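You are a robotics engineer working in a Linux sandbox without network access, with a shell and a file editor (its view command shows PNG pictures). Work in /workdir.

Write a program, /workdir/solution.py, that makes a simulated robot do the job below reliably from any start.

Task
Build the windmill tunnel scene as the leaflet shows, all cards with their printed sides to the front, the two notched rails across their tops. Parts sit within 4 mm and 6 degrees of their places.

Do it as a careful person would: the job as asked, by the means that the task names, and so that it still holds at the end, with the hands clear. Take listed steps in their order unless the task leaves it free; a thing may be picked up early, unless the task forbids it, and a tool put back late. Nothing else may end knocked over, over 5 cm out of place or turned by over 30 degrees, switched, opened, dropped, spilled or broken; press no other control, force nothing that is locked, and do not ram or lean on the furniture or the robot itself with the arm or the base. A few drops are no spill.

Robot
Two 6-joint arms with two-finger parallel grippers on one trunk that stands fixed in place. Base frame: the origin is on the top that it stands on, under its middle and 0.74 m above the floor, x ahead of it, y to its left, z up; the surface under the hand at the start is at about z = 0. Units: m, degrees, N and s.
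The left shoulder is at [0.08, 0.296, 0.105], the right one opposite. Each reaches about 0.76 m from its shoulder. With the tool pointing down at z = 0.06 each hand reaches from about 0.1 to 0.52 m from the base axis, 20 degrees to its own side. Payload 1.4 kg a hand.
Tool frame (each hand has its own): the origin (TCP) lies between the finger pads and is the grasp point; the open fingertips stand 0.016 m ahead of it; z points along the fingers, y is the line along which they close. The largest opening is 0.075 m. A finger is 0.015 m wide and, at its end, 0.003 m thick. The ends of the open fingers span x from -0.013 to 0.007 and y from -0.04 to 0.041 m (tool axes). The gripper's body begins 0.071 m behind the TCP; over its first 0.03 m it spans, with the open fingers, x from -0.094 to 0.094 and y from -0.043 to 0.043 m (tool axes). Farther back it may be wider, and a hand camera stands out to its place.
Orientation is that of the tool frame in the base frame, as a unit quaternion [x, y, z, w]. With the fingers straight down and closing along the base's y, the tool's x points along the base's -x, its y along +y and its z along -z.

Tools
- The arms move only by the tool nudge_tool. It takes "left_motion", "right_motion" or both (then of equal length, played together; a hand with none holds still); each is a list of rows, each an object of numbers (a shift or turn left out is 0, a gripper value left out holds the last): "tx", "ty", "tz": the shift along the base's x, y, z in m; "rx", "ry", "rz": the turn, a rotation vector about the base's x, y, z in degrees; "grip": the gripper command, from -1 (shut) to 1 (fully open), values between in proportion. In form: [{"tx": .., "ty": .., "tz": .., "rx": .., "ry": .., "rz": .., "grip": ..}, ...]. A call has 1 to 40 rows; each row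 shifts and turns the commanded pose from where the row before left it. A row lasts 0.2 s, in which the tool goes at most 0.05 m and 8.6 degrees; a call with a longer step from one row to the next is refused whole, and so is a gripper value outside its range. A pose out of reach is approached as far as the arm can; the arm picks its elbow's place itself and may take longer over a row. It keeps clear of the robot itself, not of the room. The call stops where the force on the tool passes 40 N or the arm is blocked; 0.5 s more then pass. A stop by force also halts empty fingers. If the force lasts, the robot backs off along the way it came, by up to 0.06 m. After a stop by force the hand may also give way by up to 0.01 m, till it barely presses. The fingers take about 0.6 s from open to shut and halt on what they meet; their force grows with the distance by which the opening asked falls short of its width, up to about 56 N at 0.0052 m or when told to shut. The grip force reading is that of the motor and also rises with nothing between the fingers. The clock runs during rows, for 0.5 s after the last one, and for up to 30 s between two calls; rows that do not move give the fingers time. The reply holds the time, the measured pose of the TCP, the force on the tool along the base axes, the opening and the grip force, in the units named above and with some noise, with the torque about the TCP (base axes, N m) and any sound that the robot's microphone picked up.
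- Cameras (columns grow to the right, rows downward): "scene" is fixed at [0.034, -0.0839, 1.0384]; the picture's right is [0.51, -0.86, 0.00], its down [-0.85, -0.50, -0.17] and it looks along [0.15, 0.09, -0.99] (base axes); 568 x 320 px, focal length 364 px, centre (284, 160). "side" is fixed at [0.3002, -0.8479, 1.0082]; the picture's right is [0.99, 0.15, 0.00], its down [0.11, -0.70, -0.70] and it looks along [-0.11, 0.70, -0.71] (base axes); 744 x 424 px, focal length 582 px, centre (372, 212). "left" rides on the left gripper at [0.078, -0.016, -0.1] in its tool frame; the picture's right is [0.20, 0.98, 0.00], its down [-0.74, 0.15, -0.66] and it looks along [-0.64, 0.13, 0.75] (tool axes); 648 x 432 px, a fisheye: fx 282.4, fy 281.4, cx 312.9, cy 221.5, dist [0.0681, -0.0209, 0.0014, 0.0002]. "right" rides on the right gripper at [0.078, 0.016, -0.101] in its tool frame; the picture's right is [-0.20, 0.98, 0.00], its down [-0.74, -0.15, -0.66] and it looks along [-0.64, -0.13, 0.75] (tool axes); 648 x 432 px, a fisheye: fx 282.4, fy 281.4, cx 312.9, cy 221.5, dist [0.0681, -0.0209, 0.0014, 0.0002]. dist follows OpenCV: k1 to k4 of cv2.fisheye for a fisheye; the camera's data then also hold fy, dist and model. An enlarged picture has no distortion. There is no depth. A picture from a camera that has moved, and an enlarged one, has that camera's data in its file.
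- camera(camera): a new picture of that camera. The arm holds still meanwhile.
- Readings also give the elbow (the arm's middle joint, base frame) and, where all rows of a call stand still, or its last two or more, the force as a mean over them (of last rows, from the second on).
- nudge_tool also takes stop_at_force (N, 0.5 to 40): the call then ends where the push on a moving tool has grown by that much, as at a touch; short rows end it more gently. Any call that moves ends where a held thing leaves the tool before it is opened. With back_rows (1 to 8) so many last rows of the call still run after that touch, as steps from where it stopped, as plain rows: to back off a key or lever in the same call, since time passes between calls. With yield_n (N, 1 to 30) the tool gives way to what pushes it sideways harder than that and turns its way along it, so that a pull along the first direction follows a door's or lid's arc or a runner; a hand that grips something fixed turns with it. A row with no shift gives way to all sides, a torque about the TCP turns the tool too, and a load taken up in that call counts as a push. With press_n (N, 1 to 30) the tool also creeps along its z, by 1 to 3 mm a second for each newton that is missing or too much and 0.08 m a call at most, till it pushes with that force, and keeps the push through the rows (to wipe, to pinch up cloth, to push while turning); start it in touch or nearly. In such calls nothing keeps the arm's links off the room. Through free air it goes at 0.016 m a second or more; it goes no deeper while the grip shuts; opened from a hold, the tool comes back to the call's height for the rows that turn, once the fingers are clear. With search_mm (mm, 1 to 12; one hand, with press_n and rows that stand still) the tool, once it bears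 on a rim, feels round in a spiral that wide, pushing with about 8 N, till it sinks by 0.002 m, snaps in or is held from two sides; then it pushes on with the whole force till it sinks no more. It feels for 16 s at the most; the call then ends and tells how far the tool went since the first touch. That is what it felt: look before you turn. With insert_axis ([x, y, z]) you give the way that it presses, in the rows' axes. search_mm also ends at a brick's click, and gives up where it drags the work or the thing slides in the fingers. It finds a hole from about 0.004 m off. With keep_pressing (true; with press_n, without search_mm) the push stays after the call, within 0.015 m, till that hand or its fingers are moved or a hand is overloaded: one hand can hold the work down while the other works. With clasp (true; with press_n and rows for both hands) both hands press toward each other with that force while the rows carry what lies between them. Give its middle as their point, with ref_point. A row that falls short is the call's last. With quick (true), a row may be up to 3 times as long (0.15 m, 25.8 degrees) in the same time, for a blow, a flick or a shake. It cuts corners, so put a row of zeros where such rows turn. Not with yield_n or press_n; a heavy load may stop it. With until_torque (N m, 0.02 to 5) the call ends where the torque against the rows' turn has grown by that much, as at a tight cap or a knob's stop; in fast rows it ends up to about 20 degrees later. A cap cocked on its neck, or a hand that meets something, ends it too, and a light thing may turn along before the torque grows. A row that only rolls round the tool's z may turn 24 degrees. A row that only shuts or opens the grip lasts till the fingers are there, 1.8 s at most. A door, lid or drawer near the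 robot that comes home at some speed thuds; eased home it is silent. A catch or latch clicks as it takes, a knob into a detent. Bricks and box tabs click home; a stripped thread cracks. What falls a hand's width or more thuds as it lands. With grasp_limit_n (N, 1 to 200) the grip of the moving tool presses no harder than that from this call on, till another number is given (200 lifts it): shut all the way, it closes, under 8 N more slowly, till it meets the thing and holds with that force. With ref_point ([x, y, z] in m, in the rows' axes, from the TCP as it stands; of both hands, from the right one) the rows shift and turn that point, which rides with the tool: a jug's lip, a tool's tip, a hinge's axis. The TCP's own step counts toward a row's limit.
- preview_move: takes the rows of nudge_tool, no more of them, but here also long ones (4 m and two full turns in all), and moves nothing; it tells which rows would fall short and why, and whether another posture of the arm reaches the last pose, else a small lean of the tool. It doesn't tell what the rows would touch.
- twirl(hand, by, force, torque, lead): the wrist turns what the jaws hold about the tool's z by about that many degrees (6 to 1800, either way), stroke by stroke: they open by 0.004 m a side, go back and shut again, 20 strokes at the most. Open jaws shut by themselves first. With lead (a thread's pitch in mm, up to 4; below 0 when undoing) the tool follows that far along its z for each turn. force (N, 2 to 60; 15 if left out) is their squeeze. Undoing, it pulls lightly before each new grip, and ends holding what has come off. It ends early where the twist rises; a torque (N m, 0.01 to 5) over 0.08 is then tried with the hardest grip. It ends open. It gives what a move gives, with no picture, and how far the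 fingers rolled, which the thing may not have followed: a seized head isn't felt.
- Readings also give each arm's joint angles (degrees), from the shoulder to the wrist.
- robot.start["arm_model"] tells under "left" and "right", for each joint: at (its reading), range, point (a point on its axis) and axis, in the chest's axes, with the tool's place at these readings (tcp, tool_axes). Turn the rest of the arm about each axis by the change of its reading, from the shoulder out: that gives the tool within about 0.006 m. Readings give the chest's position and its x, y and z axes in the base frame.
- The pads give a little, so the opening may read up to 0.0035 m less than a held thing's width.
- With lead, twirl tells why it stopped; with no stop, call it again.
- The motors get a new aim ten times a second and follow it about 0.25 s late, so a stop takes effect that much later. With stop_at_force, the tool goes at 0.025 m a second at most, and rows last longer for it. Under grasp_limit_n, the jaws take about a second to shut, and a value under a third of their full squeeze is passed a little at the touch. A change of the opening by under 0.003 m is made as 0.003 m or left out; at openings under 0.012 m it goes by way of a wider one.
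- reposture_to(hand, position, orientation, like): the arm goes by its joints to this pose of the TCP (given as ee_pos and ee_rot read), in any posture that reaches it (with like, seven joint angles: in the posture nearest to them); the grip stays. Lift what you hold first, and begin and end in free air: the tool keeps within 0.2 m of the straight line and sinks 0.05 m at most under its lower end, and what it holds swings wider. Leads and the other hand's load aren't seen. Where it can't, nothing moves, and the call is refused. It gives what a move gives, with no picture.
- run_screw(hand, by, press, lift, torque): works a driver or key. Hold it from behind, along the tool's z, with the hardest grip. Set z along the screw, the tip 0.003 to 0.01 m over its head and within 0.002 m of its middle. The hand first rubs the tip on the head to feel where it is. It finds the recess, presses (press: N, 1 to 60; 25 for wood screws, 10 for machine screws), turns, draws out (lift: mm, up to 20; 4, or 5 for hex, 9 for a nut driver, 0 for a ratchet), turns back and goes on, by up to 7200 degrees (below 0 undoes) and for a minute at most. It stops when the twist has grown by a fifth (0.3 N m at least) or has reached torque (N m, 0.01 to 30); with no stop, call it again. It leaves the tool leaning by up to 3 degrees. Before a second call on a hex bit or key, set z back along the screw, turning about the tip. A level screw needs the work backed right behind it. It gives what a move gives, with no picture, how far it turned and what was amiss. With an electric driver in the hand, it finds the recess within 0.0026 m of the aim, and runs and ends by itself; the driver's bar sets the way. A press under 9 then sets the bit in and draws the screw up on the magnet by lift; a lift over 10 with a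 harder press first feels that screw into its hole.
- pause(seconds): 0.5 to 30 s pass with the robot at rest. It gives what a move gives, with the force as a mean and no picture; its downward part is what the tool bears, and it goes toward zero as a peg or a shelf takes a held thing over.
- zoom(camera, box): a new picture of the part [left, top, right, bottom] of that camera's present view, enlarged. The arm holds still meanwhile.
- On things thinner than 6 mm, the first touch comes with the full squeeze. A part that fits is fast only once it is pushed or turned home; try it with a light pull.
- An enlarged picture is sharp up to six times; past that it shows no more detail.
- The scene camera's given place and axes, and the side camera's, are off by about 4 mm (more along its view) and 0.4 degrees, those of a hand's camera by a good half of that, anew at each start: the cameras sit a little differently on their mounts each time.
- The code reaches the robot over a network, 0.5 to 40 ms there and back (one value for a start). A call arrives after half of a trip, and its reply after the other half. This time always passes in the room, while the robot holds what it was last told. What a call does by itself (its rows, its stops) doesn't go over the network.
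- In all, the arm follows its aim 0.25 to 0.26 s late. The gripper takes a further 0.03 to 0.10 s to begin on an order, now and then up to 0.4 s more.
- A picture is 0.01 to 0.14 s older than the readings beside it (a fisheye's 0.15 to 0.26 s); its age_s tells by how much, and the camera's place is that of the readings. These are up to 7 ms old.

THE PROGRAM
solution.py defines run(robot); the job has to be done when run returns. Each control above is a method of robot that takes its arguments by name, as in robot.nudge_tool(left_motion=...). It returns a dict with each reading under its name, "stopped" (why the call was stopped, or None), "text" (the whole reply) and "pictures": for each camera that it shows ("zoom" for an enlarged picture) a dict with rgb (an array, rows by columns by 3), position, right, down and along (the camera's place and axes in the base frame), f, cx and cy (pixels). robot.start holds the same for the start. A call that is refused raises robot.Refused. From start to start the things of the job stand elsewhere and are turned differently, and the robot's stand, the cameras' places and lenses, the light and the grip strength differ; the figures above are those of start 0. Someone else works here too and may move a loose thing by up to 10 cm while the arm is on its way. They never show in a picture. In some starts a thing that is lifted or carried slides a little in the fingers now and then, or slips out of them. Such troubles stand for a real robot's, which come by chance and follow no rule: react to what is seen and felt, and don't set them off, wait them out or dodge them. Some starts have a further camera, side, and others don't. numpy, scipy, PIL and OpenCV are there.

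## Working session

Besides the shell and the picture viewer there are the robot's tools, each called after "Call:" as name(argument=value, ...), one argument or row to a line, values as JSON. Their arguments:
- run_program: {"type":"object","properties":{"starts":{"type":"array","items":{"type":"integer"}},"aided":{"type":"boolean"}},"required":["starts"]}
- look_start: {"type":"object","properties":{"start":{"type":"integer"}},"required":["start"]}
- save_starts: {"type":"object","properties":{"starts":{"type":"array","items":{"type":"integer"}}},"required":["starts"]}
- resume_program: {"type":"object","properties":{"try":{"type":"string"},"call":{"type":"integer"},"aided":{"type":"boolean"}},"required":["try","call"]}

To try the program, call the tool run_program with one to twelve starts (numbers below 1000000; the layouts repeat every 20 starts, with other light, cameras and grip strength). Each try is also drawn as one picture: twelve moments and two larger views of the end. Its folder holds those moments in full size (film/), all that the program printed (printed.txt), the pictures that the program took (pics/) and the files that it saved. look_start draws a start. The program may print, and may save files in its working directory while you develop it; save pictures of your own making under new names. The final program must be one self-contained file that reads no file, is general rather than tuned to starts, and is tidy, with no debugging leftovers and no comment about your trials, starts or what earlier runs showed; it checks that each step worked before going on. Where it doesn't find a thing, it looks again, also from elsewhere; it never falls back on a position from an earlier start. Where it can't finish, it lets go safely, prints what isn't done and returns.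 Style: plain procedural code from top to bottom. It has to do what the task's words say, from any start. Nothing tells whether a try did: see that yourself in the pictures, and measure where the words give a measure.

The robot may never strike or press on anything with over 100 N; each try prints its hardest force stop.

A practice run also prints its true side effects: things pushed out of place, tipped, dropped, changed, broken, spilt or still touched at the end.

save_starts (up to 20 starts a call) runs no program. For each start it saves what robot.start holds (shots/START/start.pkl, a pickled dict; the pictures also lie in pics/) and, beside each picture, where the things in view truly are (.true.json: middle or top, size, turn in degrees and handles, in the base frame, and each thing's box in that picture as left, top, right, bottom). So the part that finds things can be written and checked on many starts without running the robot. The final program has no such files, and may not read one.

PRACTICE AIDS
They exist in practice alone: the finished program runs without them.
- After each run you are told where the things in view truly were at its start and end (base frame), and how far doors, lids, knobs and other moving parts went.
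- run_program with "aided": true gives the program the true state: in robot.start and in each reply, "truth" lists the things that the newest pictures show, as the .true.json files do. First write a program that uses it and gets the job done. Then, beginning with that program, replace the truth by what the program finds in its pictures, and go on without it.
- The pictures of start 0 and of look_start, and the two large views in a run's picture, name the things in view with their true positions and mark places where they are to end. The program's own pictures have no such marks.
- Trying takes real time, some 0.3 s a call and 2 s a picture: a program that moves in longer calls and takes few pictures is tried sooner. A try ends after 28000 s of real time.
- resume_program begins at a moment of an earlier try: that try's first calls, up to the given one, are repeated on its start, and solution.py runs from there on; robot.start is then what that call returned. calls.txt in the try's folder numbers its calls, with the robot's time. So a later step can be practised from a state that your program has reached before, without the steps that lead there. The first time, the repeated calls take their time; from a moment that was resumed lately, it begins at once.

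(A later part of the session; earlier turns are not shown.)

```bash
cd /workdir && wc -l src/*.py dev/*.py && cat build.sh
```

```text
   87 src/a_geo.py
   62 src/b_arm.py
  128 src/c_shapes.py
  239 src/d_fit.py
  317 src/e_move.py
  148 src/g_look.py
  174 src/h_task.py
   20 dev/aided.py
   41 dev/collect.py
   45 dev/debug.py
   13 dev/draw.py
   29 dev/feas.py
   23 dev/ident.py
   34 dev/kin.py
   12 dev/lay.py
   36 dev/lib0.py
   85 dev/lib1.py
    8 dev/logs.py
   11 dev/mont.py
   13 dev/state.py
    5 dev/sub.py
   15 dev/t1.py
   19 dev/t10.py
   25 dev/t11.py
   18 dev/t2.py
   12 dev/t3.py
   21 dev/t4.py
   35 dev/t5.py
   19 dev/t6.py
   16 dev/t7.py
   11 dev/t8.py
   17 dev/t9.py
   14 dev/truth.py
   31 dev/vis.py
 1783 total
#!/bin/bash
# usage: build.sh [extra files]   (development build with debug helpers)
cd /workdir; cat src/[a-z]_*.py dev/debug.py "$@" > solution.py; python3 -c "import ast;ast.parse(open('solution.py').read())"
```

```bash
cd /workdir && cat src/a_geo.py src/b_arm.py src/c_shapes.py
```

```text
"""Builds the windmill tunnel scene: tea light, six scene cards, two rails, title card.

The scene camera finds the parts roughly. A hand camera then fits the parts' known shapes to its
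picture, which steers every grasp and every insertion and shows afterwards whether it worked.
Lengths are in metres and angles in radians; a pose is a 4 x 4 matrix.
"""
import cv2
import numpy as np
from scipy.optimize import least_squares
from scipy.spatial import ConvexHull
from scipy.spatial.transform import Rotation

MM = 0.001
DEG = np.pi / 180
X, Y, Z = np.eye(3)


# ---------------------------------------------------------------- poses

def shift(x=0.0, y=0.0, z=0.0):
    T = np.eye(4)
    T[:3, 3] = x, y, z
    return T


def turn(axis, angle, about=(0, 0, 0)):
    """Turn about a unit axis through a point; an array of angles gives an array of poses."""
    a = np.asarray(angle, float)[..., None, None]
    K = np.array([[0, -axis[2], axis[1]], [axis[2], 0, -axis[0]], [-axis[1], axis[0], 0]])
    T = np.zeros(a.shape[:-2] + (4, 4))
    T[..., :3, :3] = np.eye(3) + np.sin(a) * K + (1 - np.cos(a)) * (K @ K)
    T[..., :3, 3] = about - T[..., :3, :3] @ np.asarray(about, float)
    T[..., 3, 3] = 1
    return T


def frame(axes, origin):
    """The pose with these x, y and z axes, made exactly square."""
    T = shift(*origin)
    T[:3, :3] = Rotation.from_matrix(np.array(axes, float).T).as_matrix()
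    return T


def on_table(x, y, yaw):
    return shift(x, y) @ turn(Z, yaw)


def inv(T):
    return np.linalg.inv(T)


def moved(T, points):
    return np.asarray(points) @ np.swapaxes(T[..., :3, :3], -1, -2) + (T[..., None, :3, 3] if T.ndim > 2 else T[:3, 3])


def rotvec(T):
    return Rotation.from_matrix(T[..., :3, :3]).as_rotvec()


def yaw_of(T):
    return np.arctan2(T[1, 0], T[0, 0])


def level(T, height=0.0):
    return on_table(T[0, 3], T[1, 3], yaw_of(T)) @ shift(z=height)


def screw(d):
    """The pose for a shift and a rotation vector, six numbers."""
    T = shift(*d[:3])
    T[:3, :3] = cv2.Rodrigues(np.asarray(d[3:], float))[0]
    return T


def between(A, B, s):
    T = shift(*(A[:3, 3] + s * (B[:3, 3] - A[:3, 3])))
    T[:3, :3] = A[:3, :3] @ Rotation.from_rotvec(s * rotvec(inv(A) @ B)).as_matrix()
    return T


def unit(v):
    return v / (np.linalg.norm(v, axis=-1, keepdims=True) + 1e-12)


def wrap(angle):
    return (angle + np.pi) % (2 * np.pi) - np.pi


# ---------------------------------------------------------------- arm kinematics

JOINTS = [0, 1, 3, 4, 5, 6]                             # the third of the seven readings is fixed
SQUARE = np.array([0, 0, 90, 90, 90, 0]) * DEG          # upper arm upright, tool straight down


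def link_poses(arm, q):
    """For joint angles (..., 6): how each of the six links has moved from the model's posture."""
    T, links = np.eye(4), []
    for i in range(6):
        T = T @ turn(arm["axis"][i], q[..., i] - arm["at"][i], arm["point"][i])
        links.append(T)
    return links


def forward(arm, q):
    return link_poses(arm, q)[-1] @ arm["tool"]


def make_arm(start, side):
    """The arm's model, restated for the square posture."""
    model = start["arm_model"][side]
    chest = frame(start["chest axes"], start["chest position"])
    arm = dict(side=side, at=np.radians(model["at"])[JOINTS], limits=np.radians(model["range"])[JOINTS],
               axis=unit(np.array(model["axis"])[JOINTS] @ chest[:3, :3].T),
               point=moved(chest, np.array(model["point"])[JOINTS]),
               tool=chest @ frame(model["tool_axes"], model["tcp"]))
    links = link_poses(arm, SQUARE)
    arm.update(command=arm["at"].copy(), at=SQUARE, tool=links[-1] @ arm["tool"],
               axis=np.array([np.round(T[:3, :3] @ a) for T, a in zip(links, arm["axis"])]),
               point=np.array([moved(T, p) for T, p in zip(links, arm["point"])]))
    arm["tool"][:3, :3] = np.round(arm["tool"][:3, :3])
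    arm["point"][:, 1] = arm["tool"][1, 3] = arm["point"][0, 1]
    arm["point"][5, 2] = arm["point"][4, 2]
    return arm


def inverse(arm, T):
    """Joint angles for tool poses (..., 4, 4), whatever their limits; NaN where the arm is too short."""
    foot, shoulder, elbow, pitch, _, wrist = arm["point"]
    sign = arm["axis"].sum(axis=1)
    w = T[..., :3, :3] @ moved(inv(arm["tool"]), wrist) + T[..., :3, 3] - foot
    azimuth = np.arctan2(w[..., 1], w[..., 0])
    R = turn(Z, -azimuth)[..., :3, :3] @ T[..., :3, :3] @ arm["tool"][:3, :3].T
    tip = np.arctan2(R[..., 0, 2], R[..., 2, 2])
    lean = np.arcsin(np.clip(-R[..., 1, 2], -1, 1))
    roll = np.arctan2(R[..., 1, 0], R[..., 1, 1])
    upper, fore, hand = [v[2] + 1j * v[0] for v in (elbow - shoulder, pitch - elbow, wrist - pitch)]
    goal = (w[..., 2] + foot[2] - shoulder[2] + 1j * (np.hypot(w[..., 0], w[..., 1]) + foot[0] - shoulder[0])
            - hand * np.exp(1j * tip))
    cosine = (abs(goal) ** 2 - abs(upper) ** 2 - abs(fore) ** 2) / (2 * abs(upper) * abs(fore))
    bend = np.arccos(np.where(abs(cosine) < 1, cosine, np.nan)) - np.angle(fore / upper)
    lift = np.angle(goal) - np.angle(upper + fore * np.exp(1j * np.nan_to_num(bend)))
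    return SQUARE + sign * np.stack([azimuth, lift, bend, tip - lift - bend, lean, roll], axis=-1)


def slack(arm, q):
    """How far the joints are from their nearest limit; negative beyond it."""
    room = np.minimum(q - arm["limits"][:, 0], arm["limits"][:, 1] - q)
    return np.nan_to_num(room, nan=-1.0).min(axis=-1)


# ---------------------------------------------------------------- the kit's shapes
# Every part has its origin in the middle of its underside, z up and x toward the back of the scene.

ORDER = ["blue", "red", "green", "yellow", "pink", "cream"]         # from the back slot forward
SLOT_X = dict(zip(ORDER + ["title"], np.array([44, 22, 0, -22, -44, -66, -95]) * MM))
BASE_TOP, BASE_FLOOR = 24 * MM, 8 * MM
RACK_TOP, RACK_FLOOR, RACK_PITCH = 19 * MM, 5 * MM, 36 * MM
CARD_W, CARD_H, CARD_T = 130 * MM, 116 * MM, 2.6 * MM
TITLE_W, TITLE_H, TITLE_T = 70 * MM, 36 * MM, 2 * MM
RAIL_L, RAIL_H, RAIL_T, RAIL_Y = 136 * MM, 24 * MM, 12 * MM, 45 * MM
LIGHT_R, LIGHT_H, RECESS_X, RECESS_R = 19 * MM, 17 * MM, 82 * MM, 19.7 * MM
RECESS_FLOOR, RAIL_SEAT = 15 * MM, BASE_FLOOR + CARD_H - 14.5 * MM
CHAMFER = 1.5 * MM
OUTLINE, LIP = 0, 1             # kinds of edge: between two faces of a part, or round a dark opening


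def box_corners(low, high):
    return np.array([[x, y, z] for x in (low[0], high[0]) for y in (low[1], high[1]) for z in (low[2], high[2])])


def prism_edges(ring, across, thickness, closed=True):
    """Edges (end, end, normal, normal, kind) of a flat part; its ring has the material on its left."""
    ring, half, edges = np.array(ring, float), across * thickness / 2, []
    sides = list(zip(ring, np.roll(ring, -1, axis=0)))[:None if closed else -1]
    normals = [unit(np.cross(b - a, across)) for a, b in sides]
    for i, (a, b) in enumerate(sides):
        edges += [(a + s * half, b + s * half, normals[i], s * across, OUTLINE) for s in (-1, 1)]
        if (closed or i) and np.cross(normals[i - 1], normals[i]) @ across > 0.4:
            edges.append((a - half, a + half, normals[i - 1], normals[i], OUTLINE))
    return edges


def block_edges(length, width, height):
    ring = [(x * length / 2, y * width / 2, height / 2) for x, y in ((-1, -1), (1, -1), (1, 1), (-1, 1))]
    return prism_edges(ring, Z, height)


def lip_edges(ring):
    """Edges round an opening in a level top; the second normal points into the opening."""
    ring = np.array(ring, float)
    return [(a, b, Z, unit(np.cross(Z, b - a)), LIP) for a, b in zip(ring, np.roll(ring, -1, axis=0))]


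def slot_edges(x, length, width, top):
    return lip_edges([(x + i * width / 2, j * length / 2, top - CHAMFER) for i, j in ((-1, -1), (1, -1), (1, 1), (-1, 1))])


def circle(radius, z, x=0.0, n=20):
    a = np.arange(n) * 2 * np.pi / n
    return np.stack([x + radius * np.cos(a), radius * np.sin(a), z + 0 * a], axis=1)


def make_shape(edges, low, high, colour, probes=(), piece=14 * MM):
    """Cuts the edges into short pieces. Probes are points that show the part's colour."""
    rows = []
    for a, b, n1, n2, kind in edges:
        n = max(1, round(np.linalg.norm(b - a) / piece))
        rows += [np.r_[a + (b - a) * (i + 0.5) / n, (b - a) / n / 2, n1, n2, kind] for i in range(n)]
    return dict(pieces=np.array(rows), low=np.array(low, float), high=np.array(high, float), colour=colour,
                probes=np.array(probes, float).reshape(-1, 3))


def base_shape():
    edges, probes = block_edges(0.218, 0.152, BASE_TOP), []
    for name, x in SLOT_X.items():
        length, width = (TITLE_W, TITLE_T) if name == "title" else (CARD_W, CARD_T)
        edges += slot_edges(x, length + 1.6 * MM, width + 0.6 * MM, BASE_TOP)
    edges += lip_edges(circle(RECESS_R, BASE_TOP - CHAMFER, RECESS_X, 12))
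    probes = [(x, y, BASE_TOP) for x in np.arange(-99, 100, 22) * MM for y in np.linspace(-70, 70, 5) * MM]
    return make_shape(edges, (-0.109, -0.076, 0), (0.109, 0.076, BASE_TOP), "brown", probes, 20 * MM)


def rack_shape(slots):
    length = slots * RACK_PITCH - 8 * MM
    return make_shape(block_edges(length, 0.148, RACK_TOP), (-length / 2, -0.074, 0), (length / 2, 0.074, RACK_TOP),
                      None, piece=18 * MM)


def card_shape(colour):
    w, h = CARD_W / 2, CARD_H
    notch = np.array([(8.5, 0), (6.5, 2), (6.5, 5), (-6.5, 5), (-6.5, 2), (-8.5, 0)]) * MM
    ring = [(-w, 0), (w, 0), (w, h)] + [(c + y, h - d) for c in (RAIL_Y, -RAIL_Y) for y, d in notch] + [(-w, h)]
    probes = [(0, y * MM, h) for y in (-62, -56, *range(-34, 35, 5), 56, 62)]
    return make_shape(prism_edges([(0, y, z) for y, z in ring], X, CARD_T), (-CARD_T / 2, -w, 0), (CARD_T / 2, w, h),
                      colour, probes)


def title_shape():
    w, h = TITLE_W / 2, TITLE_H
    edges = prism_edges([(0, -w, 0), (0, w, 0), (0, w, h), (0, -w, h)], X, TITLE_T)
    return make_shape(edges, (-TITLE_T / 2, -w, 0), (TITLE_T / 2, w, h), "white",
                      [(0, y * MM, h - 2 * MM) for y in range(-30, 31, 6)], 8 * MM)


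def rail_shape():
    notch = [(-5.5, 0), (-1.8, 5), (-1.8, 9.5), (1.8, 9.5), (1.8, 5), (5.5, 0)]
    ring = [(-68, 0)] + [(c + x, z) for c in range(-55, 56, 22) for x, z in notch] + [(68, 0), (68, 24), (-68, 24)]
    return make_shape(prism_edges([(x * MM, 0, z * MM) for x, z in ring], -Y, RAIL_T),
                      (-RAIL_L / 2, -RAIL_T / 2, 0), (RAIL_L / 2, RAIL_T / 2, RAIL_H), None, piece=12 * MM)


def light_shape():
    r = LIGHT_R
    return make_shape(prism_edges(circle(r * 1.01, LIGHT_H / 2), Z, LIGHT_H), (-r, -r, 0), (r, r, LIGHT_H), "white",
                      circle(r * 0.7, LIGHT_H, n=10), 20 * MM)


def thing(name, kind, shape, T, on=None):
    """A part, with the name of the base or rack that it stands in, and how far off its pose may be."""
    return dict(name=name, kind=kind, shape=shape, T=T, on=on, doubt=6 * MM)


# The finger, seen from the side: distance from its tip, its thickness, and its far edge along the tool's x.
FINGER = np.array([[0, 2.5, -8], [12, 4.5, -19], [25, 7.5, -31], [35, 11, -39], [45, 15, -49], [57, 20, -62],
                   [70, 26, -94], [88, 28, -99]]) * MM
TIP = 16 * MM


def hand_hulls(opening):
    """Convex pieces of the gripper in the tool frame, as corner points."""
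    hulls = [box_corners((-0.1, -0.047, -0.097), (0.007, 0.047, -0.073))]
    for s in (-1, 1):
        for part in (FINGER[:3], FINGER[2:6], FINGER[5:]):
            hulls.append(np.array([(x, s * (opening / 2 + y), TIP - d) for d, thick, far in part
                                   for x in (far, 7 * MM) for y in (0, thick)]))
    return hulls
```

```bash
cd /workdir && cat src/d_fit.py src/e_move.py
```

```text
# ---------------------------------------------------------------- pictures and shape fitting

# Colours as (log red/green, log green/blue), with their spreads.
COLOURS = dict(blue=((-0.45, -0.42), (0.28, 0.25)), red=((1.05, 0.22), (0.22, 0.16)),
               green=((-0.35, 0.72), (0.25, 0.28)), yellow=((0.28, 1.30), (0.14, 0.36)),
               pink=((0.50, -0.02), (0.22, 0.15)), cream=((0.17, 0.33), (0.08, 0.12)),
               white=((0.10, 0.20), (0.09, 0.14)), brown=((0.47, 0.33), (0.14, 0.13)))


def make_view(picture):
    rgb = cv2.GaussianBlur(picture["rgb"].astype(np.float32), (0, 0), 0.8)
    r, g, b = cv2.split(np.log(rgb + 6))
    return dict(T=frame([picture["right"], picture["down"], picture["along"]], picture["position"]),
                f=picture["f"], centre=np.array([picture["cx"], picture["cy"]]) - 0.5, rgb=picture["rgb"],
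                size=np.array(rgb.shape[1::-1]), tone=cv2.merge([(r + g + b) / 3, r - g, g - b]), maps={})


def project(view, points):
    c = (points - view["T"][:3, 3]) @ view["T"][:3, :3]
    return view["centre"] + view["f"] * c[..., :2] / np.maximum(c[..., 2:], 0.01)


def within(view, uv, border=3):
    return ((uv > border) & (uv < view["size"] - 1 - border)).all(axis=-1)


def sample(image, uv):
    flat = uv.reshape(-1, uv.shape[-2], 2).astype(np.float32)
    return cv2.remap(image, flat, None, cv2.INTER_LINEAR, borderMode=cv2.BORDER_REPLICATE).reshape(
        uv.shape[:-1] + image.shape[2:])


def likeness(view, colour):
    """A picture, 0 to 1, of how well each pixel has that colour."""
    if colour not in view["maps"]:
        middle, spread = COLOURS[colour]
        off = (view["tone"][..., 1:] - np.float32(middle)) / np.float32(spread)
        view["maps"][colour] = 1 / (1 + ((off ** 2).sum(axis=-1) / 2.5) ** 2)
    return view["maps"][colour]


def edge_maps(view, blur):
    """Eight pictures of the sharp edges, by their direction, each spread out by blur pixels."""
    if ("edges", blur) not in view["maps"]:
        gx, gy = [cv2.Sobel(view["tone"], cv2.CV_32F, i, 1 - i, scale=1 / 8) for i in (1, 0)]
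        xx, yy, xy = (gx * gx).sum(axis=-1), (gy * gy).sum(axis=-1), (gx * gy).sum(axis=-1)
        strength = (xx + yy) / (xx + yy + 0.04 ** 2)
        twice = np.arctan2(2 * xy, xx - yy)
        disc = cv2.getStructuringElement(cv2.MORPH_ELLIPSE, (blur | 1, blur | 1))
        maps = [cv2.GaussianBlur(cv2.dilate(strength * np.maximum(np.cos(twice - k * np.pi / 4), 0) ** 2, disc),
                                 (0, 0), blur / 2) for k in range(8)]
        view["maps"]["edges", blur] = np.array([m - 0.7 * cv2.blur(m, (12 * blur + 1,) * 2) for m in maps])
    return view["maps"]["edges", blur]


def solid(T, corners, grow=0.0):
    """The planes of a convex piece that can hide other things."""
    planes = ConvexHull(moved(T, corners)).equations
    planes[:, 3] -= grow
    return planes


def solid_of(item, grow=0.0):
    return solid(item["T"], box_corners(item["shape"]["low"], item["shape"]["high"]), grow)


def hidden(eye, points, solids):
    blocked = np.zeros(len(points), bool)
    for planes in solids:
        start, slope = planes[:, :3] @ eye + planes[:, 3], (points - eye) @ planes[:, :3].T
        t = -start / np.where(slope == 0, 1e-12, slope)
        enter, leave = np.where(slope < 0, t, 0).max(axis=1), np.where(slope >= 0, t, 1).min(axis=1)
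        blocked |= np.maximum(enter, 0) < np.minimum(leave, 1) - 1e-6
    return blocked


def visible_pieces(view, items, solids):
    """The edge pieces of these things that the picture should show."""
    eye, found = view["T"][:3, 3], []
    own = [solid_of(item, 0.3 * MM) for item in items]
    for i, item in enumerate(items):
        rows, R = item["shape"]["pieces"], item["T"][:3, :3]
        p, half, n1, n2 = moved(item["T"], rows[:, :3]), rows[:, 3:6] @ R.T, rows[:, 6:9] @ R.T, rows[:, 9:12] @ R.T
        lip, ray = rows[:, 12] == LIP, unit(eye - p)
        f1, f2 = (n1 * ray).sum(axis=1), (n2 * ray).sum(axis=1)
        ends = project(view, np.stack([p - half, p + half]))
        normal = unit((ends[1] - ends[0]) @ [[0, 1], [-1, 0]])
        outward = np.where(lip[:, None], -n2, n1 + n2)
        facing = np.sign(((project(view, p + 0.1 * MM * outward) - project(view, p)) * normal).sum(axis=1))
        crease = ~lip & (np.minimum(f1, f2) > 0)
        use = np.where(lip, (f1 > 0.3) & (f2 > -f1) & (f2 < 0.02), np.maximum(f1, f2) > 0)
        use &= within(view, ends).all(axis=0) & (np.linalg.norm(ends[1] - ends[0], axis=1) > 3)
        # Where a face is seen edge on, its two edges merge; keep the outer one.
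        use &= ~crease | (np.minimum(f1, f2) > 0.04) & (abs((n1 * n2).sum(axis=1)) < 0.9)
        for end in (-0.7, 0.7):
            use[use] = ~hidden(eye, (p + end * half + 0.6 * MM * ray)[use], solids + own[:i] + own[i + 1:])
        weight = np.where(crease, 0.5, 1.0)
        found.append(np.c_[rows[:, :6], facing, lip, crease, weight, np.full(len(p), i)][use])
    rows = np.vstack(found)
    return dict(middle=rows[:, :3], half=rows[:, 3:6], facing=rows[:, 6], lip=rows[:, 7] > 0, crease=rows[:, 8] > 0,
                weight=rows[:, 9], owner=rows[:, 10].astype(int))


def freedom(F, shifts, turns, members):
    """Lets the things numbered in members move together, by these spreads along and about F's axes."""
    return dict(F=F, spread=np.r_[np.ones(3) * shifts, np.ones(3) * turns], members=list(members))


def displacement(free, z):
    return free["F"] @ screw(z * free["spread"]) @ inv(free["F"])


def poses_at(items, freedoms, z):
    poses = np.array([item["T"] for item in items])
    for free, part in zip(freedoms, z.reshape(-1, 6)):
        poses[free["members"]] = displacement(free, part) @ poses[free["members"]]
    return poses


def placed(poses, owner, points):
    return np.einsum("nij,nj->ni", poses[owner, :3, :3], points) + poses[owner, :3, 3]


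def pixel_rates(view, freedoms, owner, points):
    """How each point moves in the picture with each freedom: (points, 2, freedoms)."""
    rates = []
    for free in freedoms:
        axes, arm = free["F"][:3, :3].T, points - free["F"][:3, 3]
        motion = np.concatenate([axes[:, None] + 0 * arm, np.cross(axes[:, None], arm)])
        rates.append(motion * free["spread"][:, None, None] * np.isin(owner, free["members"])[:, None])
    return ((project(view, points + 1e-3 * np.concatenate(rates)) - project(view, points)) * 1e3).transpose(1, 2, 0)


def find_edges(view, items, pieces, poses, reach):
    """Looks across each piece for edges: their strength at each offset in pixels, from -reach to reach."""
    owner = pieces["owner"]
    p = placed(poses, owner, pieces["middle"])
    uv = project(view, p)
    along = project(view, placed(poses, owner, pieces["middle"] + pieces["half"])) - uv
    normal = unit(along @ [[0, 1], [-1, 0]]) * pieces["facing"][:, None]
    across = np.arange(-reach - 3, reach + 4)
    grid = (uv[:, None, None] + np.linspace(-0.7, 0.7, 7)[:, None, None] * along[:, None, None]
            + across[:, None] * normal[:, None, None])
    tone = sample(view["tone"], grid).mean(axis=1)
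    slope = (tone[:, 4:-2] - tone[:, 2:-4]) / 2
    strength = np.linalg.norm(slope, axis=-1)
    strength[pieces["lip"]] = np.maximum(slope[pieces["lip"], :, 0], 0)
    for i, item in enumerate(items):
        mine = (owner == i) & ~pieces["lip"] & ~pieces["crease"]
        if item["shape"]["colour"] and mine.any():
            like = sample(likeness(view, item["shape"]["colour"]), grid[mine]).mean(axis=1)
            inner, outer = np.maximum(like[:, :-6], like[:, 1:-5]), like[:, 6:]
            strength[mine] *= np.clip(0.6 + inner - outer, 0.2, 1)
    return p, normal, strength * within(view, uv)[:, None]


def refine(view, items, freedoms, pieces, z, widths):
    """Pulls the pieces onto the nearest edges, ever more strictly. Gives z, each piece's match, z's covariance."""
    for width in widths:
        reach = int(2.5 * width + 2)
        p, normal, strength = find_edges(view, items, pieces, poses_at(items, freedoms, z), reach)
        rates = np.einsum("ni,nik->nk", normal, pixel_rates(view, freedoms, pieces["owner"], p))
        left, middle, right = strength[:, :-2], strength[:, 1:-1], strength[:, 2:]
        peak = (middle > left) & (middle >= right)
        offset = np.arange(1 - reach, reach) + peak * 0.5 * (left - right) / np.minimum(left + right - 2 * middle, -1e-9)
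        sure = peak * middle ** 2 / (middle ** 2 + 0.015 ** 2)
        step = np.zeros_like(z)
        for _ in range(3):
            near = sure * np.exp(-0.5 * ((offset - (rates @ step)[:, None]) / width) ** 2)
            vote = near * np.sqrt(middle)
            aim = (vote * offset).sum(axis=1) / (vote.sum(axis=1) + 1e-12)
            weight = near.max(axis=1) * pieces["weight"] / (0.5 * width + 0.3) ** 2
            normal_matrix = rates.T @ (rates * weight[:, None]) + np.eye(len(z))
            step = np.linalg.solve(normal_matrix, rates.T @ (weight * aim) - z)
        z = z + step
    return z, near.max(axis=1), inv(normal_matrix)


def rough_starts(view, items, freedoms, pieces, solids, count):
    """Tries many displacements on blurred edge and colour pictures; gives the best distinct ones."""
    rng, poses = np.random.default_rng(0), np.array([item["T"] for item in items])
    pick = rng.permutation(len(pieces["owner"]))[:220]
    owner = pieces["owner"][pick]
    points = placed(poses, owner, pieces["middle"][pick])
    along = project(view, placed(poses, owner, (pieces["middle"] + pieces["half"])[pick])) - project(view, points)
    layer = np.round(np.arctan2(along[:, 0], -along[:, 1]) * 8 / np.pi).astype(int) % 8
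    weight, colours = pieces["weight"][pick], []
    own = [solid_of(item) for item in items]
    for i, item in enumerate(items):
        probes = moved(item["T"], item["shape"]["probes"])
        probes = probes[within(view, project(view, probes)) & ~hidden(view["T"][:3, 3], probes, solids + own[:i] + own[i + 1:])]
        if len(probes):
            points, owner = np.vstack([points, probes]), np.r_[owner, [i] * len(probes)]
            layer, weight = np.r_[layer, [8 + len(colours)] * len(probes)], np.r_[weight, [0.7] * len(probes)]
            colours.append(likeness(view, item["shape"]["colour"]))
    uv = project(view, points).astype(np.float32)
    rates = pixel_rates(view, freedoms, owner, points).reshape(2 * len(uv), -1).astype(np.float32)
    metric = rates.T @ rates / len(uv)
    # Only the directions that move the picture are searched.
    size, directions = np.linalg.eigh(metric)
    directions, size = directions[:, size > 1], np.sqrt(size[size > 1])
    if not len(size):
        return [np.zeros(len(metric))]
    z = rng.standard_normal((6000 if size.max() > 12 else 1500, len(size))) * 1.15
    for blur in (9, 5, 3):
        maps = np.concatenate([edge_maps(view, blur)] + [cv2.GaussianBlur(c, (0, 0), blur / 2)[None] for c in colours])
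        for _ in range(2):
            at = uv + ((z @ directions.T).astype(np.float32) @ rates.T).reshape(len(z), -1, 2)
            at = np.clip(at + 0.5, 0, view["size"] - 1).astype(np.int32)
            score = maps[layer, at[..., 1], at[..., 0]] @ weight - 0.3 * (z ** 2).sum(axis=1)
            best = []
            for _ in range(6 * count):
                best.append(z[score.argmax()])
                score[np.linalg.norm((z - best[-1]) * size, axis=1) < blur] = -np.inf
            best = np.array(best)
            z = np.repeat(best, 40, axis=0)
            z = np.vstack([best, z + rng.standard_normal(z.shape) * np.minimum(0.6 * blur / size, 0.6)])
    return list(best[:count] @ directions.T)


def fit(view, items, freedoms, solids=(), starts=5):
    """Fits the things to the picture. Gives their poses, how well each matches (0 to 1) and each freedom's move."""
    solids, z = list(solids), np.zeros(6 * len(freedoms))
    pieces = visible_pieces(view, items, solids)
    if len(pieces["owner"]) > 5:
        tries = [refine(view, items, freedoms, pieces, start, (4, 2.5, 1.5, 1))
                 for start in [z] + (rough_starts(view, items, freedoms, pieces, solids, starts) if starts else [])]
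        z = max(tries, key=lambda t: t[1] @ pieces["weight"] - 0.3 * t[0] @ t[0])[0]
        pieces = visible_pieces(view, [dict(item, T=T) for item, T in zip(items, poses_at(items, freedoms, z))], solids)
    match, covariance = np.zeros(len(pieces["owner"])), np.eye(len(z))
    if len(match) > 5:
        z, match, covariance = refine(view, items, freedoms, pieces, z, (2, 1.3, 1, 1))
    seen = np.bincount(pieces["owner"], pieces["weight"], len(items))
    good = np.bincount(pieces["owner"], pieces["weight"] * match, len(items))
    return dict(poses=poses_at(items, freedoms, z), match=good / (seen + 1), seen=seen, z=z, covariance=covariance,
                moves=[displacement(free, part) for free, part in zip(freedoms, z.reshape(-1, 6))],
                pieces=pieces, piece_match=match)


# ---------------------------------------------------------------- readings and moves

FULL = 75 * MM
STICTION = np.array([0.17, 0.55, 0.25, 0.1, 0.22, 0.15]) * DEG      # how far a joint stays behind its command


class Trouble(Exception):
    """A step did not work out."""


def jacobian(arm, q, point):
    """How a point that rides with the tool, and the tool's turn, change with each joint: 6 x 6."""
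    links = link_poses(arm, q)
    axes = np.array([T[:3, :3] @ a for T, a in zip(links, arm["axis"])])
    pivots = np.array([moved(T, p) for T, p in zip(links, arm["point"])])
    return np.vstack([np.cross(axes, point - pivots).T, axes.T])


def take_readings(cell, reply):
    """The joint angles are coarsely rounded; the tool's place, which is read more finely, sharpens them."""
    cell["reply"] = reply
    for side, arm in cell["arms"].items():
        q = np.radians(reply[side + "_joint angles"])[JOINTS]
        place = forward(arm, q)[:3, 3]
        J = jacobian(arm, q, place)[:3]
        arm["read"] = q + J.T @ np.linalg.solve(J @ J.T + 0.2 ** 2 * np.eye(3), reply[side + "_ee_pos"] - place)
        arm["opening"] = reply[side + "_gripper_width"]


def tool_of(arm):
    """Where the tool is believed to be."""
    return forward(arm, arm["read"] + arm["error"])


def joints_for(arm, T):
    """The readings at which the tool would be at T."""
    return inverse(arm, T) - arm["error"]


def play(cell, arm, path, opening=None, pace=1.0):
    """Commands the joints through these angles, in as many rows as the pace needs."""
    rows, q, T = [], arm["command"], forward(arm, arm["command"])
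    for goal in np.clip(path, arm["limits"][:, 0] + 0.2 * DEG, arm["limits"][:, 1] - 0.2 * DEG):
        probe = forward(arm, np.linspace(q, goal, 9))
        need = max(np.linalg.norm(np.diff(probe[:, :3, 3], axis=0), axis=1).max() / 0.032,
                   np.linalg.norm(rotvec(inv(probe[:-1]) @ probe[1:]), axis=1).max() / (7 * DEG),
                   abs(goal - q).max() / 8 / (8 * DEG))
        for U in forward(arm, np.linspace(q, goal, max(1, int(np.ceil(8 * need / pace))) + 1)[1:]):
            step = np.r_[U[:3, 3] - T[:3, 3], rotvec(U @ inv(T)) / DEG]
            rows.append(dict(zip(("tx", "ty", "tz", "rx", "ry", "rz"), step.tolist())))
            T = U
        arm["trend"], q = np.clip(arm["trend"] + (goal - q) / STICTION, -1, 1), goal
    if opening is not None:
        rows[0]["grip"] = float(np.clip(2 * opening / FULL - 1, -1, 1))
    arm["command"] = q
    for i in range(0, len(rows), 40):
        reply = cell["robot"].nudge_tool(**{arm["side"] + "_motion": rows[i:i + 40]})
        take_readings(cell, reply)
        if reply["stopped"] or "out of reach" in reply["text"]:
            note("cut short:", reply["stopped"], [l for l in reply["text"].split("\n") if "reach" in l])
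            arm["command"] = arm["read"].copy()
            return False
    return True


def set_grip(cell, arm, opening):
    for _ in range(3):
        play(cell, arm, [arm["command"]] * 3, opening)
        if opening == 0 or abs(arm["opening"] - opening) < 4 * MM:
            break


def miss_at(A, B, points):
    """How far the points of a tool at A are, at worst, from where they would be at B."""
    return np.linalg.norm(moved(A, points) - moved(B, points), axis=-1).max()


def correct(cell, arm, aim):
    """One short move that makes up for what the readings lack of the aim, and for the joints' stiction."""
    lack = joints_for(arm, aim) - arm["read"]
    if np.isnan(lack).any():
        raise Trouble("out of the %s arm's reach" % arm["side"])
    slackness = np.clip(abs(lack) / (0.25 * DEG), 0, 1) * (np.sign(lack) - arm["trend"]) * STICTION
    return play(cell, arm, [arm["command"] + lack + 0.8 * slackness], pace=0.4)


def steer(cell, arm, goal, points, tolerance=1 * MM, weights=(1, 1, 1), step=4 * MM, rounds=8):
    """Creeps along the straight line to the goal. The miss at the points is weighed along the tool's axes."""
    start = tool_of(arm)
    n = int(np.ceil(miss_at(start, goal, points) / step))
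    for i in range(1, n + rounds + 1):
        off = moved(inv(goal) @ tool_of(arm), points) - points
        miss = np.linalg.norm(off * weights, axis=1).max()
        TRACE.append(off.mean(axis=0))
        if miss < tolerance or not correct(cell, arm, between(start, goal, min(1, i / n))):
            break
    trace("steer", n)
    return miss


def press_down(cell, arm, goal, point, step=2.5 * MM, push=9 * MM):
    """Lowers the tool's point to the goal and gives up where it meets something. Gives the height that remains."""
    start, behind = tool_of(arm), 0.0
    height = lambda T: moved(T, point)[2] - moved(goal, point)[2]
    for _ in range(int(height(start) / step) + 12):
        before = height(tool_of(arm))
        TRACE.append(moved(inv(goal) @ tool_of(arm), point) - point)
        if before < 0.5 * MM or behind > push:
            break
        asked = min(step, before + 0.5 * MM)
        if not correct(cell, arm, shift(z=before - asked) @ goal):
            break
        behind = max(0.0, behind + asked - 1.4 * (before - height(tool_of(arm))))
    trace("press", behind)
    return height(tool_of(arm))


# ---------------------------------------------------------------- clearance and paths

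def lattice(low, high, step):
    axes = [np.linspace(a, b, int(np.ceil((b - a) / step)) + 1) for a, b in zip(low, high)]
    grid = np.stack(np.meshgrid(*axes, indexing="ij"), axis=-1).reshape(-1, 3)
    return grid[((grid == low) | (grid == high)).any(axis=1)]


def hand_balls(arm, opening):
    """Balls (x, y, z, radius) that cover the hand, in the tool frame."""
    balls = [(x, s * (opening / 2 + thick), TIP - d, 0) for d, thick, far in FINGER for s in (-1, 1)
             for x in np.linspace(far, 7 * MM, 2 + int((7 * MM - far) / 0.016))]
    balls += [(*p, 0.006) for p in lattice((-0.094, -0.041, -0.091), (0.001, 0.041, -0.079), 0.021)]
    balls += [(-0.044, 0, z, 0.036) for z in (-0.115, -0.14, -0.17, -0.2)] + [(-0.087, 0, -0.11, 0.02)]
    eye = arm["eye"][:3, 3]
    balls += [(*(eye + (0.008, 0, -0.009)), 0.021)] + [(x, eye[1], -0.117, 0.009) for x in np.arange(0, 0.07, 0.016)]
    return np.array(balls)


def limb_balls(arm, q, links):
    """Balls along the upper arm (link 1) and the forearm (link 2)."""
    poses, balls = link_poses(arm, q), []
    for i in links:
        line = np.linspace(arm["point"][i], arm["point"][i + 1], 7)
        balls.append(np.concatenate([moved(poses[i], line), np.full(q.shape[:-1] + (7, 1), 0.045)], axis=-1))
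    return np.concatenate(balls, axis=-2)


def box_distance(T, low, high, points):
    d = abs((points - T[:3, 3]) @ T[:3, :3] - (low + high) / 2) - (high - low) / 2
    return np.sqrt((np.maximum(d, 0) ** 2).sum(axis=-1)) + np.minimum(d.max(axis=-1), 0)


def obstacles(cell, arm, skip=()):
    """Boxes (pose, low corner, high corner) to keep away from: the room, the things and the other hand."""
    boxes = list(cell["room"])
    held = arm["held"]["name"] if arm["held"] else None
    boxes += [(t["T"], t["shape"]["low"], t["shape"]["high"]) for name, t in cell["things"].items()
              if name not in skip and name != held]
    other = cell["arms"][OTHER[arm["side"]]]
    T = tool_of(other)
    boxes += [(T, c.min(axis=0), c.max(axis=0)) for c in hand_hulls(other["opening"])]
    boxes += [(T, np.array([-0.095, -0.04, -0.28]), np.array([-0.005, 0.04, -0.09])),
              (T, other["eye"][:3, 3] - (0.09, 0.018, 0.028), other["eye"][:3, 3] + (0.028, 0.018, 0.012))]
    poses = link_poses(other, other["read"] + other["error"])
    return boxes + [(poses[i], other["point"][i] - 0.045, other["point"][i + 1] + 0.045) for i in (1, 2)]


def clearance(cell, arm, q, opening, load=None, skip=(), floor=0.0):
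    """For each row of readings q, the least gap of arm and load (its points in the tool frame) to anything."""
    q = np.atleast_2d(np.nan_to_num(q)) + arm["error"]
    T, balls = forward(arm, q), hand_balls(arm, opening)
    if load is not None:
        balls = np.vstack([balls, np.c_[load, np.zeros(len(load))]])
    hand, fore = moved(T, balls[:, :3]), limb_balls(arm, q, [2])
    points, radius = np.concatenate([hand, fore[..., :3]], axis=1), np.r_[balls[:, 3], fore[0, :, 3]]
    gap = np.minimum((points[..., 2] - radius).min(axis=1) - floor, 0.06)
    for pose, low, high in obstacles(cell, arm, skip):
        near = (box_distance(pose, low, high, points[:, ::9]) - radius[::9]).min(axis=1) < gap + 0.08
        if near.any():
            gap[near] = np.minimum(gap[near], (box_distance(pose, low, high, points[near]) - radius).min(axis=1))
    own = np.concatenate([limb_balls(arm, q, [1])[:, :5], np.tile([*arm["point"][0][:2], 0.04, 0.05], (len(q), 1, 1))], axis=1)
    apart = np.linalg.norm(hand[:, ::2, None] - own[:, None, :, :3], axis=-1) - own[:, None, :, 3] - balls[::2, 3, None]
    return np.minimum(gap, apart.min(axis=(1, 2)))


def load_of(arm):
    """Points over the held thing, in the tool frame."""
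    if not arm["held"]:
        return None
    shape = arm["held"]["shape"]
    return moved(arm["in_hand"], lattice(shape["low"], shape["high"], 0.017))


def leaning(arm, T, pivot, margin=3 * DEG):
    """Readings for pose T, leaned outward about the pivot as little as the joints need; or None."""
    out = unit((T[:3, 3] - arm["point"][0]) * (1, 1, 0))
    q = joints_for(arm, turn(np.cross(out, Z), np.arange(0, 70, 1.5) * DEG, pivot) @ T)
    good = slack(arm, q) > margin
    return q[good.argmax()] if good.any() else None


def ways_up(cell, arm, q, opening, load, margin):
    """Short free paths from q, mostly upward; each is a list of readings."""
    T = forward(arm, q + arm["error"])
    low = moved(T, np.vstack([[0, 0, TIP]] + ([] if load is None else [load.mean(axis=0)])))[-1]
    if load is not None:
        low[2] = moved(T, load)[:, 2].min()
    inward, across = unit((arm["point"][0] - low) * (1, 1, 0)), unit(T[:3, 1] * (1, 1, 0))
    back = unit(-T[:3, 2] * (1, 1, 0))
    ways, here = [[q]], clearance(cell, arm, q, opening, load)[0]
    for drift in (0 * Z, 0.25 * across, -0.25 * across, 0.7 * inward, across, -across, back, 3 * back):
        way = [q]
        for s in np.arange(1, 11) * 0.02:
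            d = unit(Z + drift) * s
            step = leaning(arm, shift(*d) @ T, low + d, min(3 * DEG, slack(arm, q)))
            if step is None or abs(step - way[-1]).max() > 25 * DEG:
                break
            way.append(step)
        if len(way) > 1:
            half = np.array([(np.add(a, b) / 2, b) for a, b in zip(way, way[1:])]).reshape(-1, 6)
            gaps = clearance(cell, arm, half, opening, load).reshape(-1, 2).min(axis=1)
            free = np.r_[gaps > min(margin, here - 1.5 * MM), False].argmin()
            ways += [way[:n + 1] for n in range(1, free + 1) if n % 2 or n == free]
    return ways


def find_path(cell, arm, start, goal, opening, load=None, margin=14 * MM):
    """Readings from start to goal: up, across in a straight line of the joints, and down; or None."""
    cost = lambda a, b: np.linalg.norm((a - b) * (1, 1, 1, 0.5, 0.4, 0.2))
    length = lambda way: sum(cost(a, b) for a, b in zip(way, way[1:]))

    def free(a, b, gap):
        n = 2 + int(cost(a, b) / (1.6 * DEG))
        line = np.linspace(a, b, n)
        return all(clearance(cell, arm, part, opening, load).min() > gap for part in (line[n // 2:][::7], line[::4], line))

    if free(start, goal, margin):
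        return [goal]
    ups, downs = [ways_up(cell, arm, q, opening, load, 0.7 * margin) for q in (start, goal)]
    for gap in (margin, 0.6 * margin):
        ends = [[w for w, c in zip(ways, clearance(cell, arm, [w[-1] for w in ways], opening, load)) if c > gap]
                for ways in (ups, downs)]
        pairs = sorted(((u, d) for u in ends[0] for d in ends[1]),
                       key=lambda p: 0.5 * (length(p[0]) + length(p[1])) + cost(p[0][-1], p[1][-1]))
        for u, d in pairs[:60] + pairs[60::9]:
            if free(u[-1], d[-1], gap):
                return u[1:] + [u[-1]] + d[::-1]
        for u, d in pairs[::max(1, len(pairs) // 12)]:
            for azimuth in (u[-1][0], (u[-1][0] + d[-1][0]) / 2, d[-1][0]):
                via = np.r_[azimuth, RAISED[1:5], (u[-1][5] + d[-1][5]) / 2]
                if free(u[-1], via, gap) and free(via, d[-1], gap):
                    return u[1:] + [u[-1], via] + d[::-1]
    return None


def travel(cell, arm, goal, opening=None):
    """Goes to these readings along a free path."""
    for _ in range(3):
        wide = arm["opening"] if opening is None else max(opening, arm["opening"])
        path = find_path(cell, arm, arm["read"], goal, wide, load_of(arm))
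        if path is None:
            raise Trouble("no free path for the %s arm" % arm["side"])
        if play(cell, arm, path + [goal], opening, 0.7 if arm["held"] else 1.0):
            return
    raise Trouble("the %s arm is blocked" % arm["side"])


OTHER = dict(left="right", right="left")
RAISED = np.array([0, -15, 85, 70, 90, 0]) * DEG                    # hand high, drawn in, pointing ahead and down
PARKED = RAISED + np.array([-65, 0, 0, 0, 0, 0]) * DEG              # the same, swung out to the arm's own side




def make_cell(robot):
    start = robot.start
    cell = dict(robot=robot, things={}, arms={side: make_arm(start, side) for side in OTHER},
                room=[(np.eye(4), np.array([-0.2, -0.05, 0]), np.array([0.05, 0.05, 0.8]))])
    for side, arm in cell["arms"].items():
        picture = start["pictures"][side]
        eye = frame([picture["right"], picture["down"], picture["along"]], picture["position"])
        mount = inv(forward(arm, arm["command"])) @ eye
        arm.update(mount=mount, eye=mount, lens=picture, error=np.zeros(6), held=None,
                   trend=np.zeros(6), sights=[])
    take_readings(cell, start)
    return cell


# ---------------------------------------------------------------- taking pictures

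def hand_picture(cell, arm, points):
    """An enlarged hand camera picture round these points, placed where the camera is believed to be."""
    lens = arm["lens"]
    c = moved(inv(tool_of(arm) @ arm["eye"]), points)
    flat = np.clip(c[:, :2] / np.maximum(c[:, 2:], 0.02), -0.95, 0.95)
    middle, half = (flat.min(axis=0) + flat.max(axis=0)) / 2, np.maximum(np.ptp(flat, axis=0) / 2, 0.22)
    radius = np.linalg.norm(corners := np.array([middle - half, middle + half]), axis=1, keepdims=True) + 1e-9
    angle = np.arctan(radius)
    bent = angle * (1 + sum(k * angle ** (2 * i + 2) for i, k in enumerate(lens["dist"])))
    uv = np.clip(corners / radius * bent * (lens["f"], lens["fy"]) + (lens["cx"], lens["cy"]), 0, lens["rgb"].shape[1::-1])
    reply = cell["robot"].zoom(camera=arm["side"], box=uv.ravel().round(1).tolist())
    view = make_view(reply["pictures"]["zoom"])
    view["T"] = tool_of(arm) @ arm["eye"]
    log(cell, "hand", reply, side=arm["side"], box=uv)
    return view


def fixed_picture(cell, camera, points):
    """An enlarged picture of a fixed camera round these points, or None if it doesn't look there."""
    whole = cell["views"][camera]
    uv = np.clip(project(whole, np.asarray(points)), 0, whole["size"])
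    low, high = uv.min(axis=0), uv.max(axis=0)
    if (high - low).min() < 12:
        return None
    reply = cell["robot"].zoom(camera=camera, box=np.r_[low, high].round(1).tolist())
    log(cell, camera, reply)
    return make_view(reply["pictures"]["zoom"])
```

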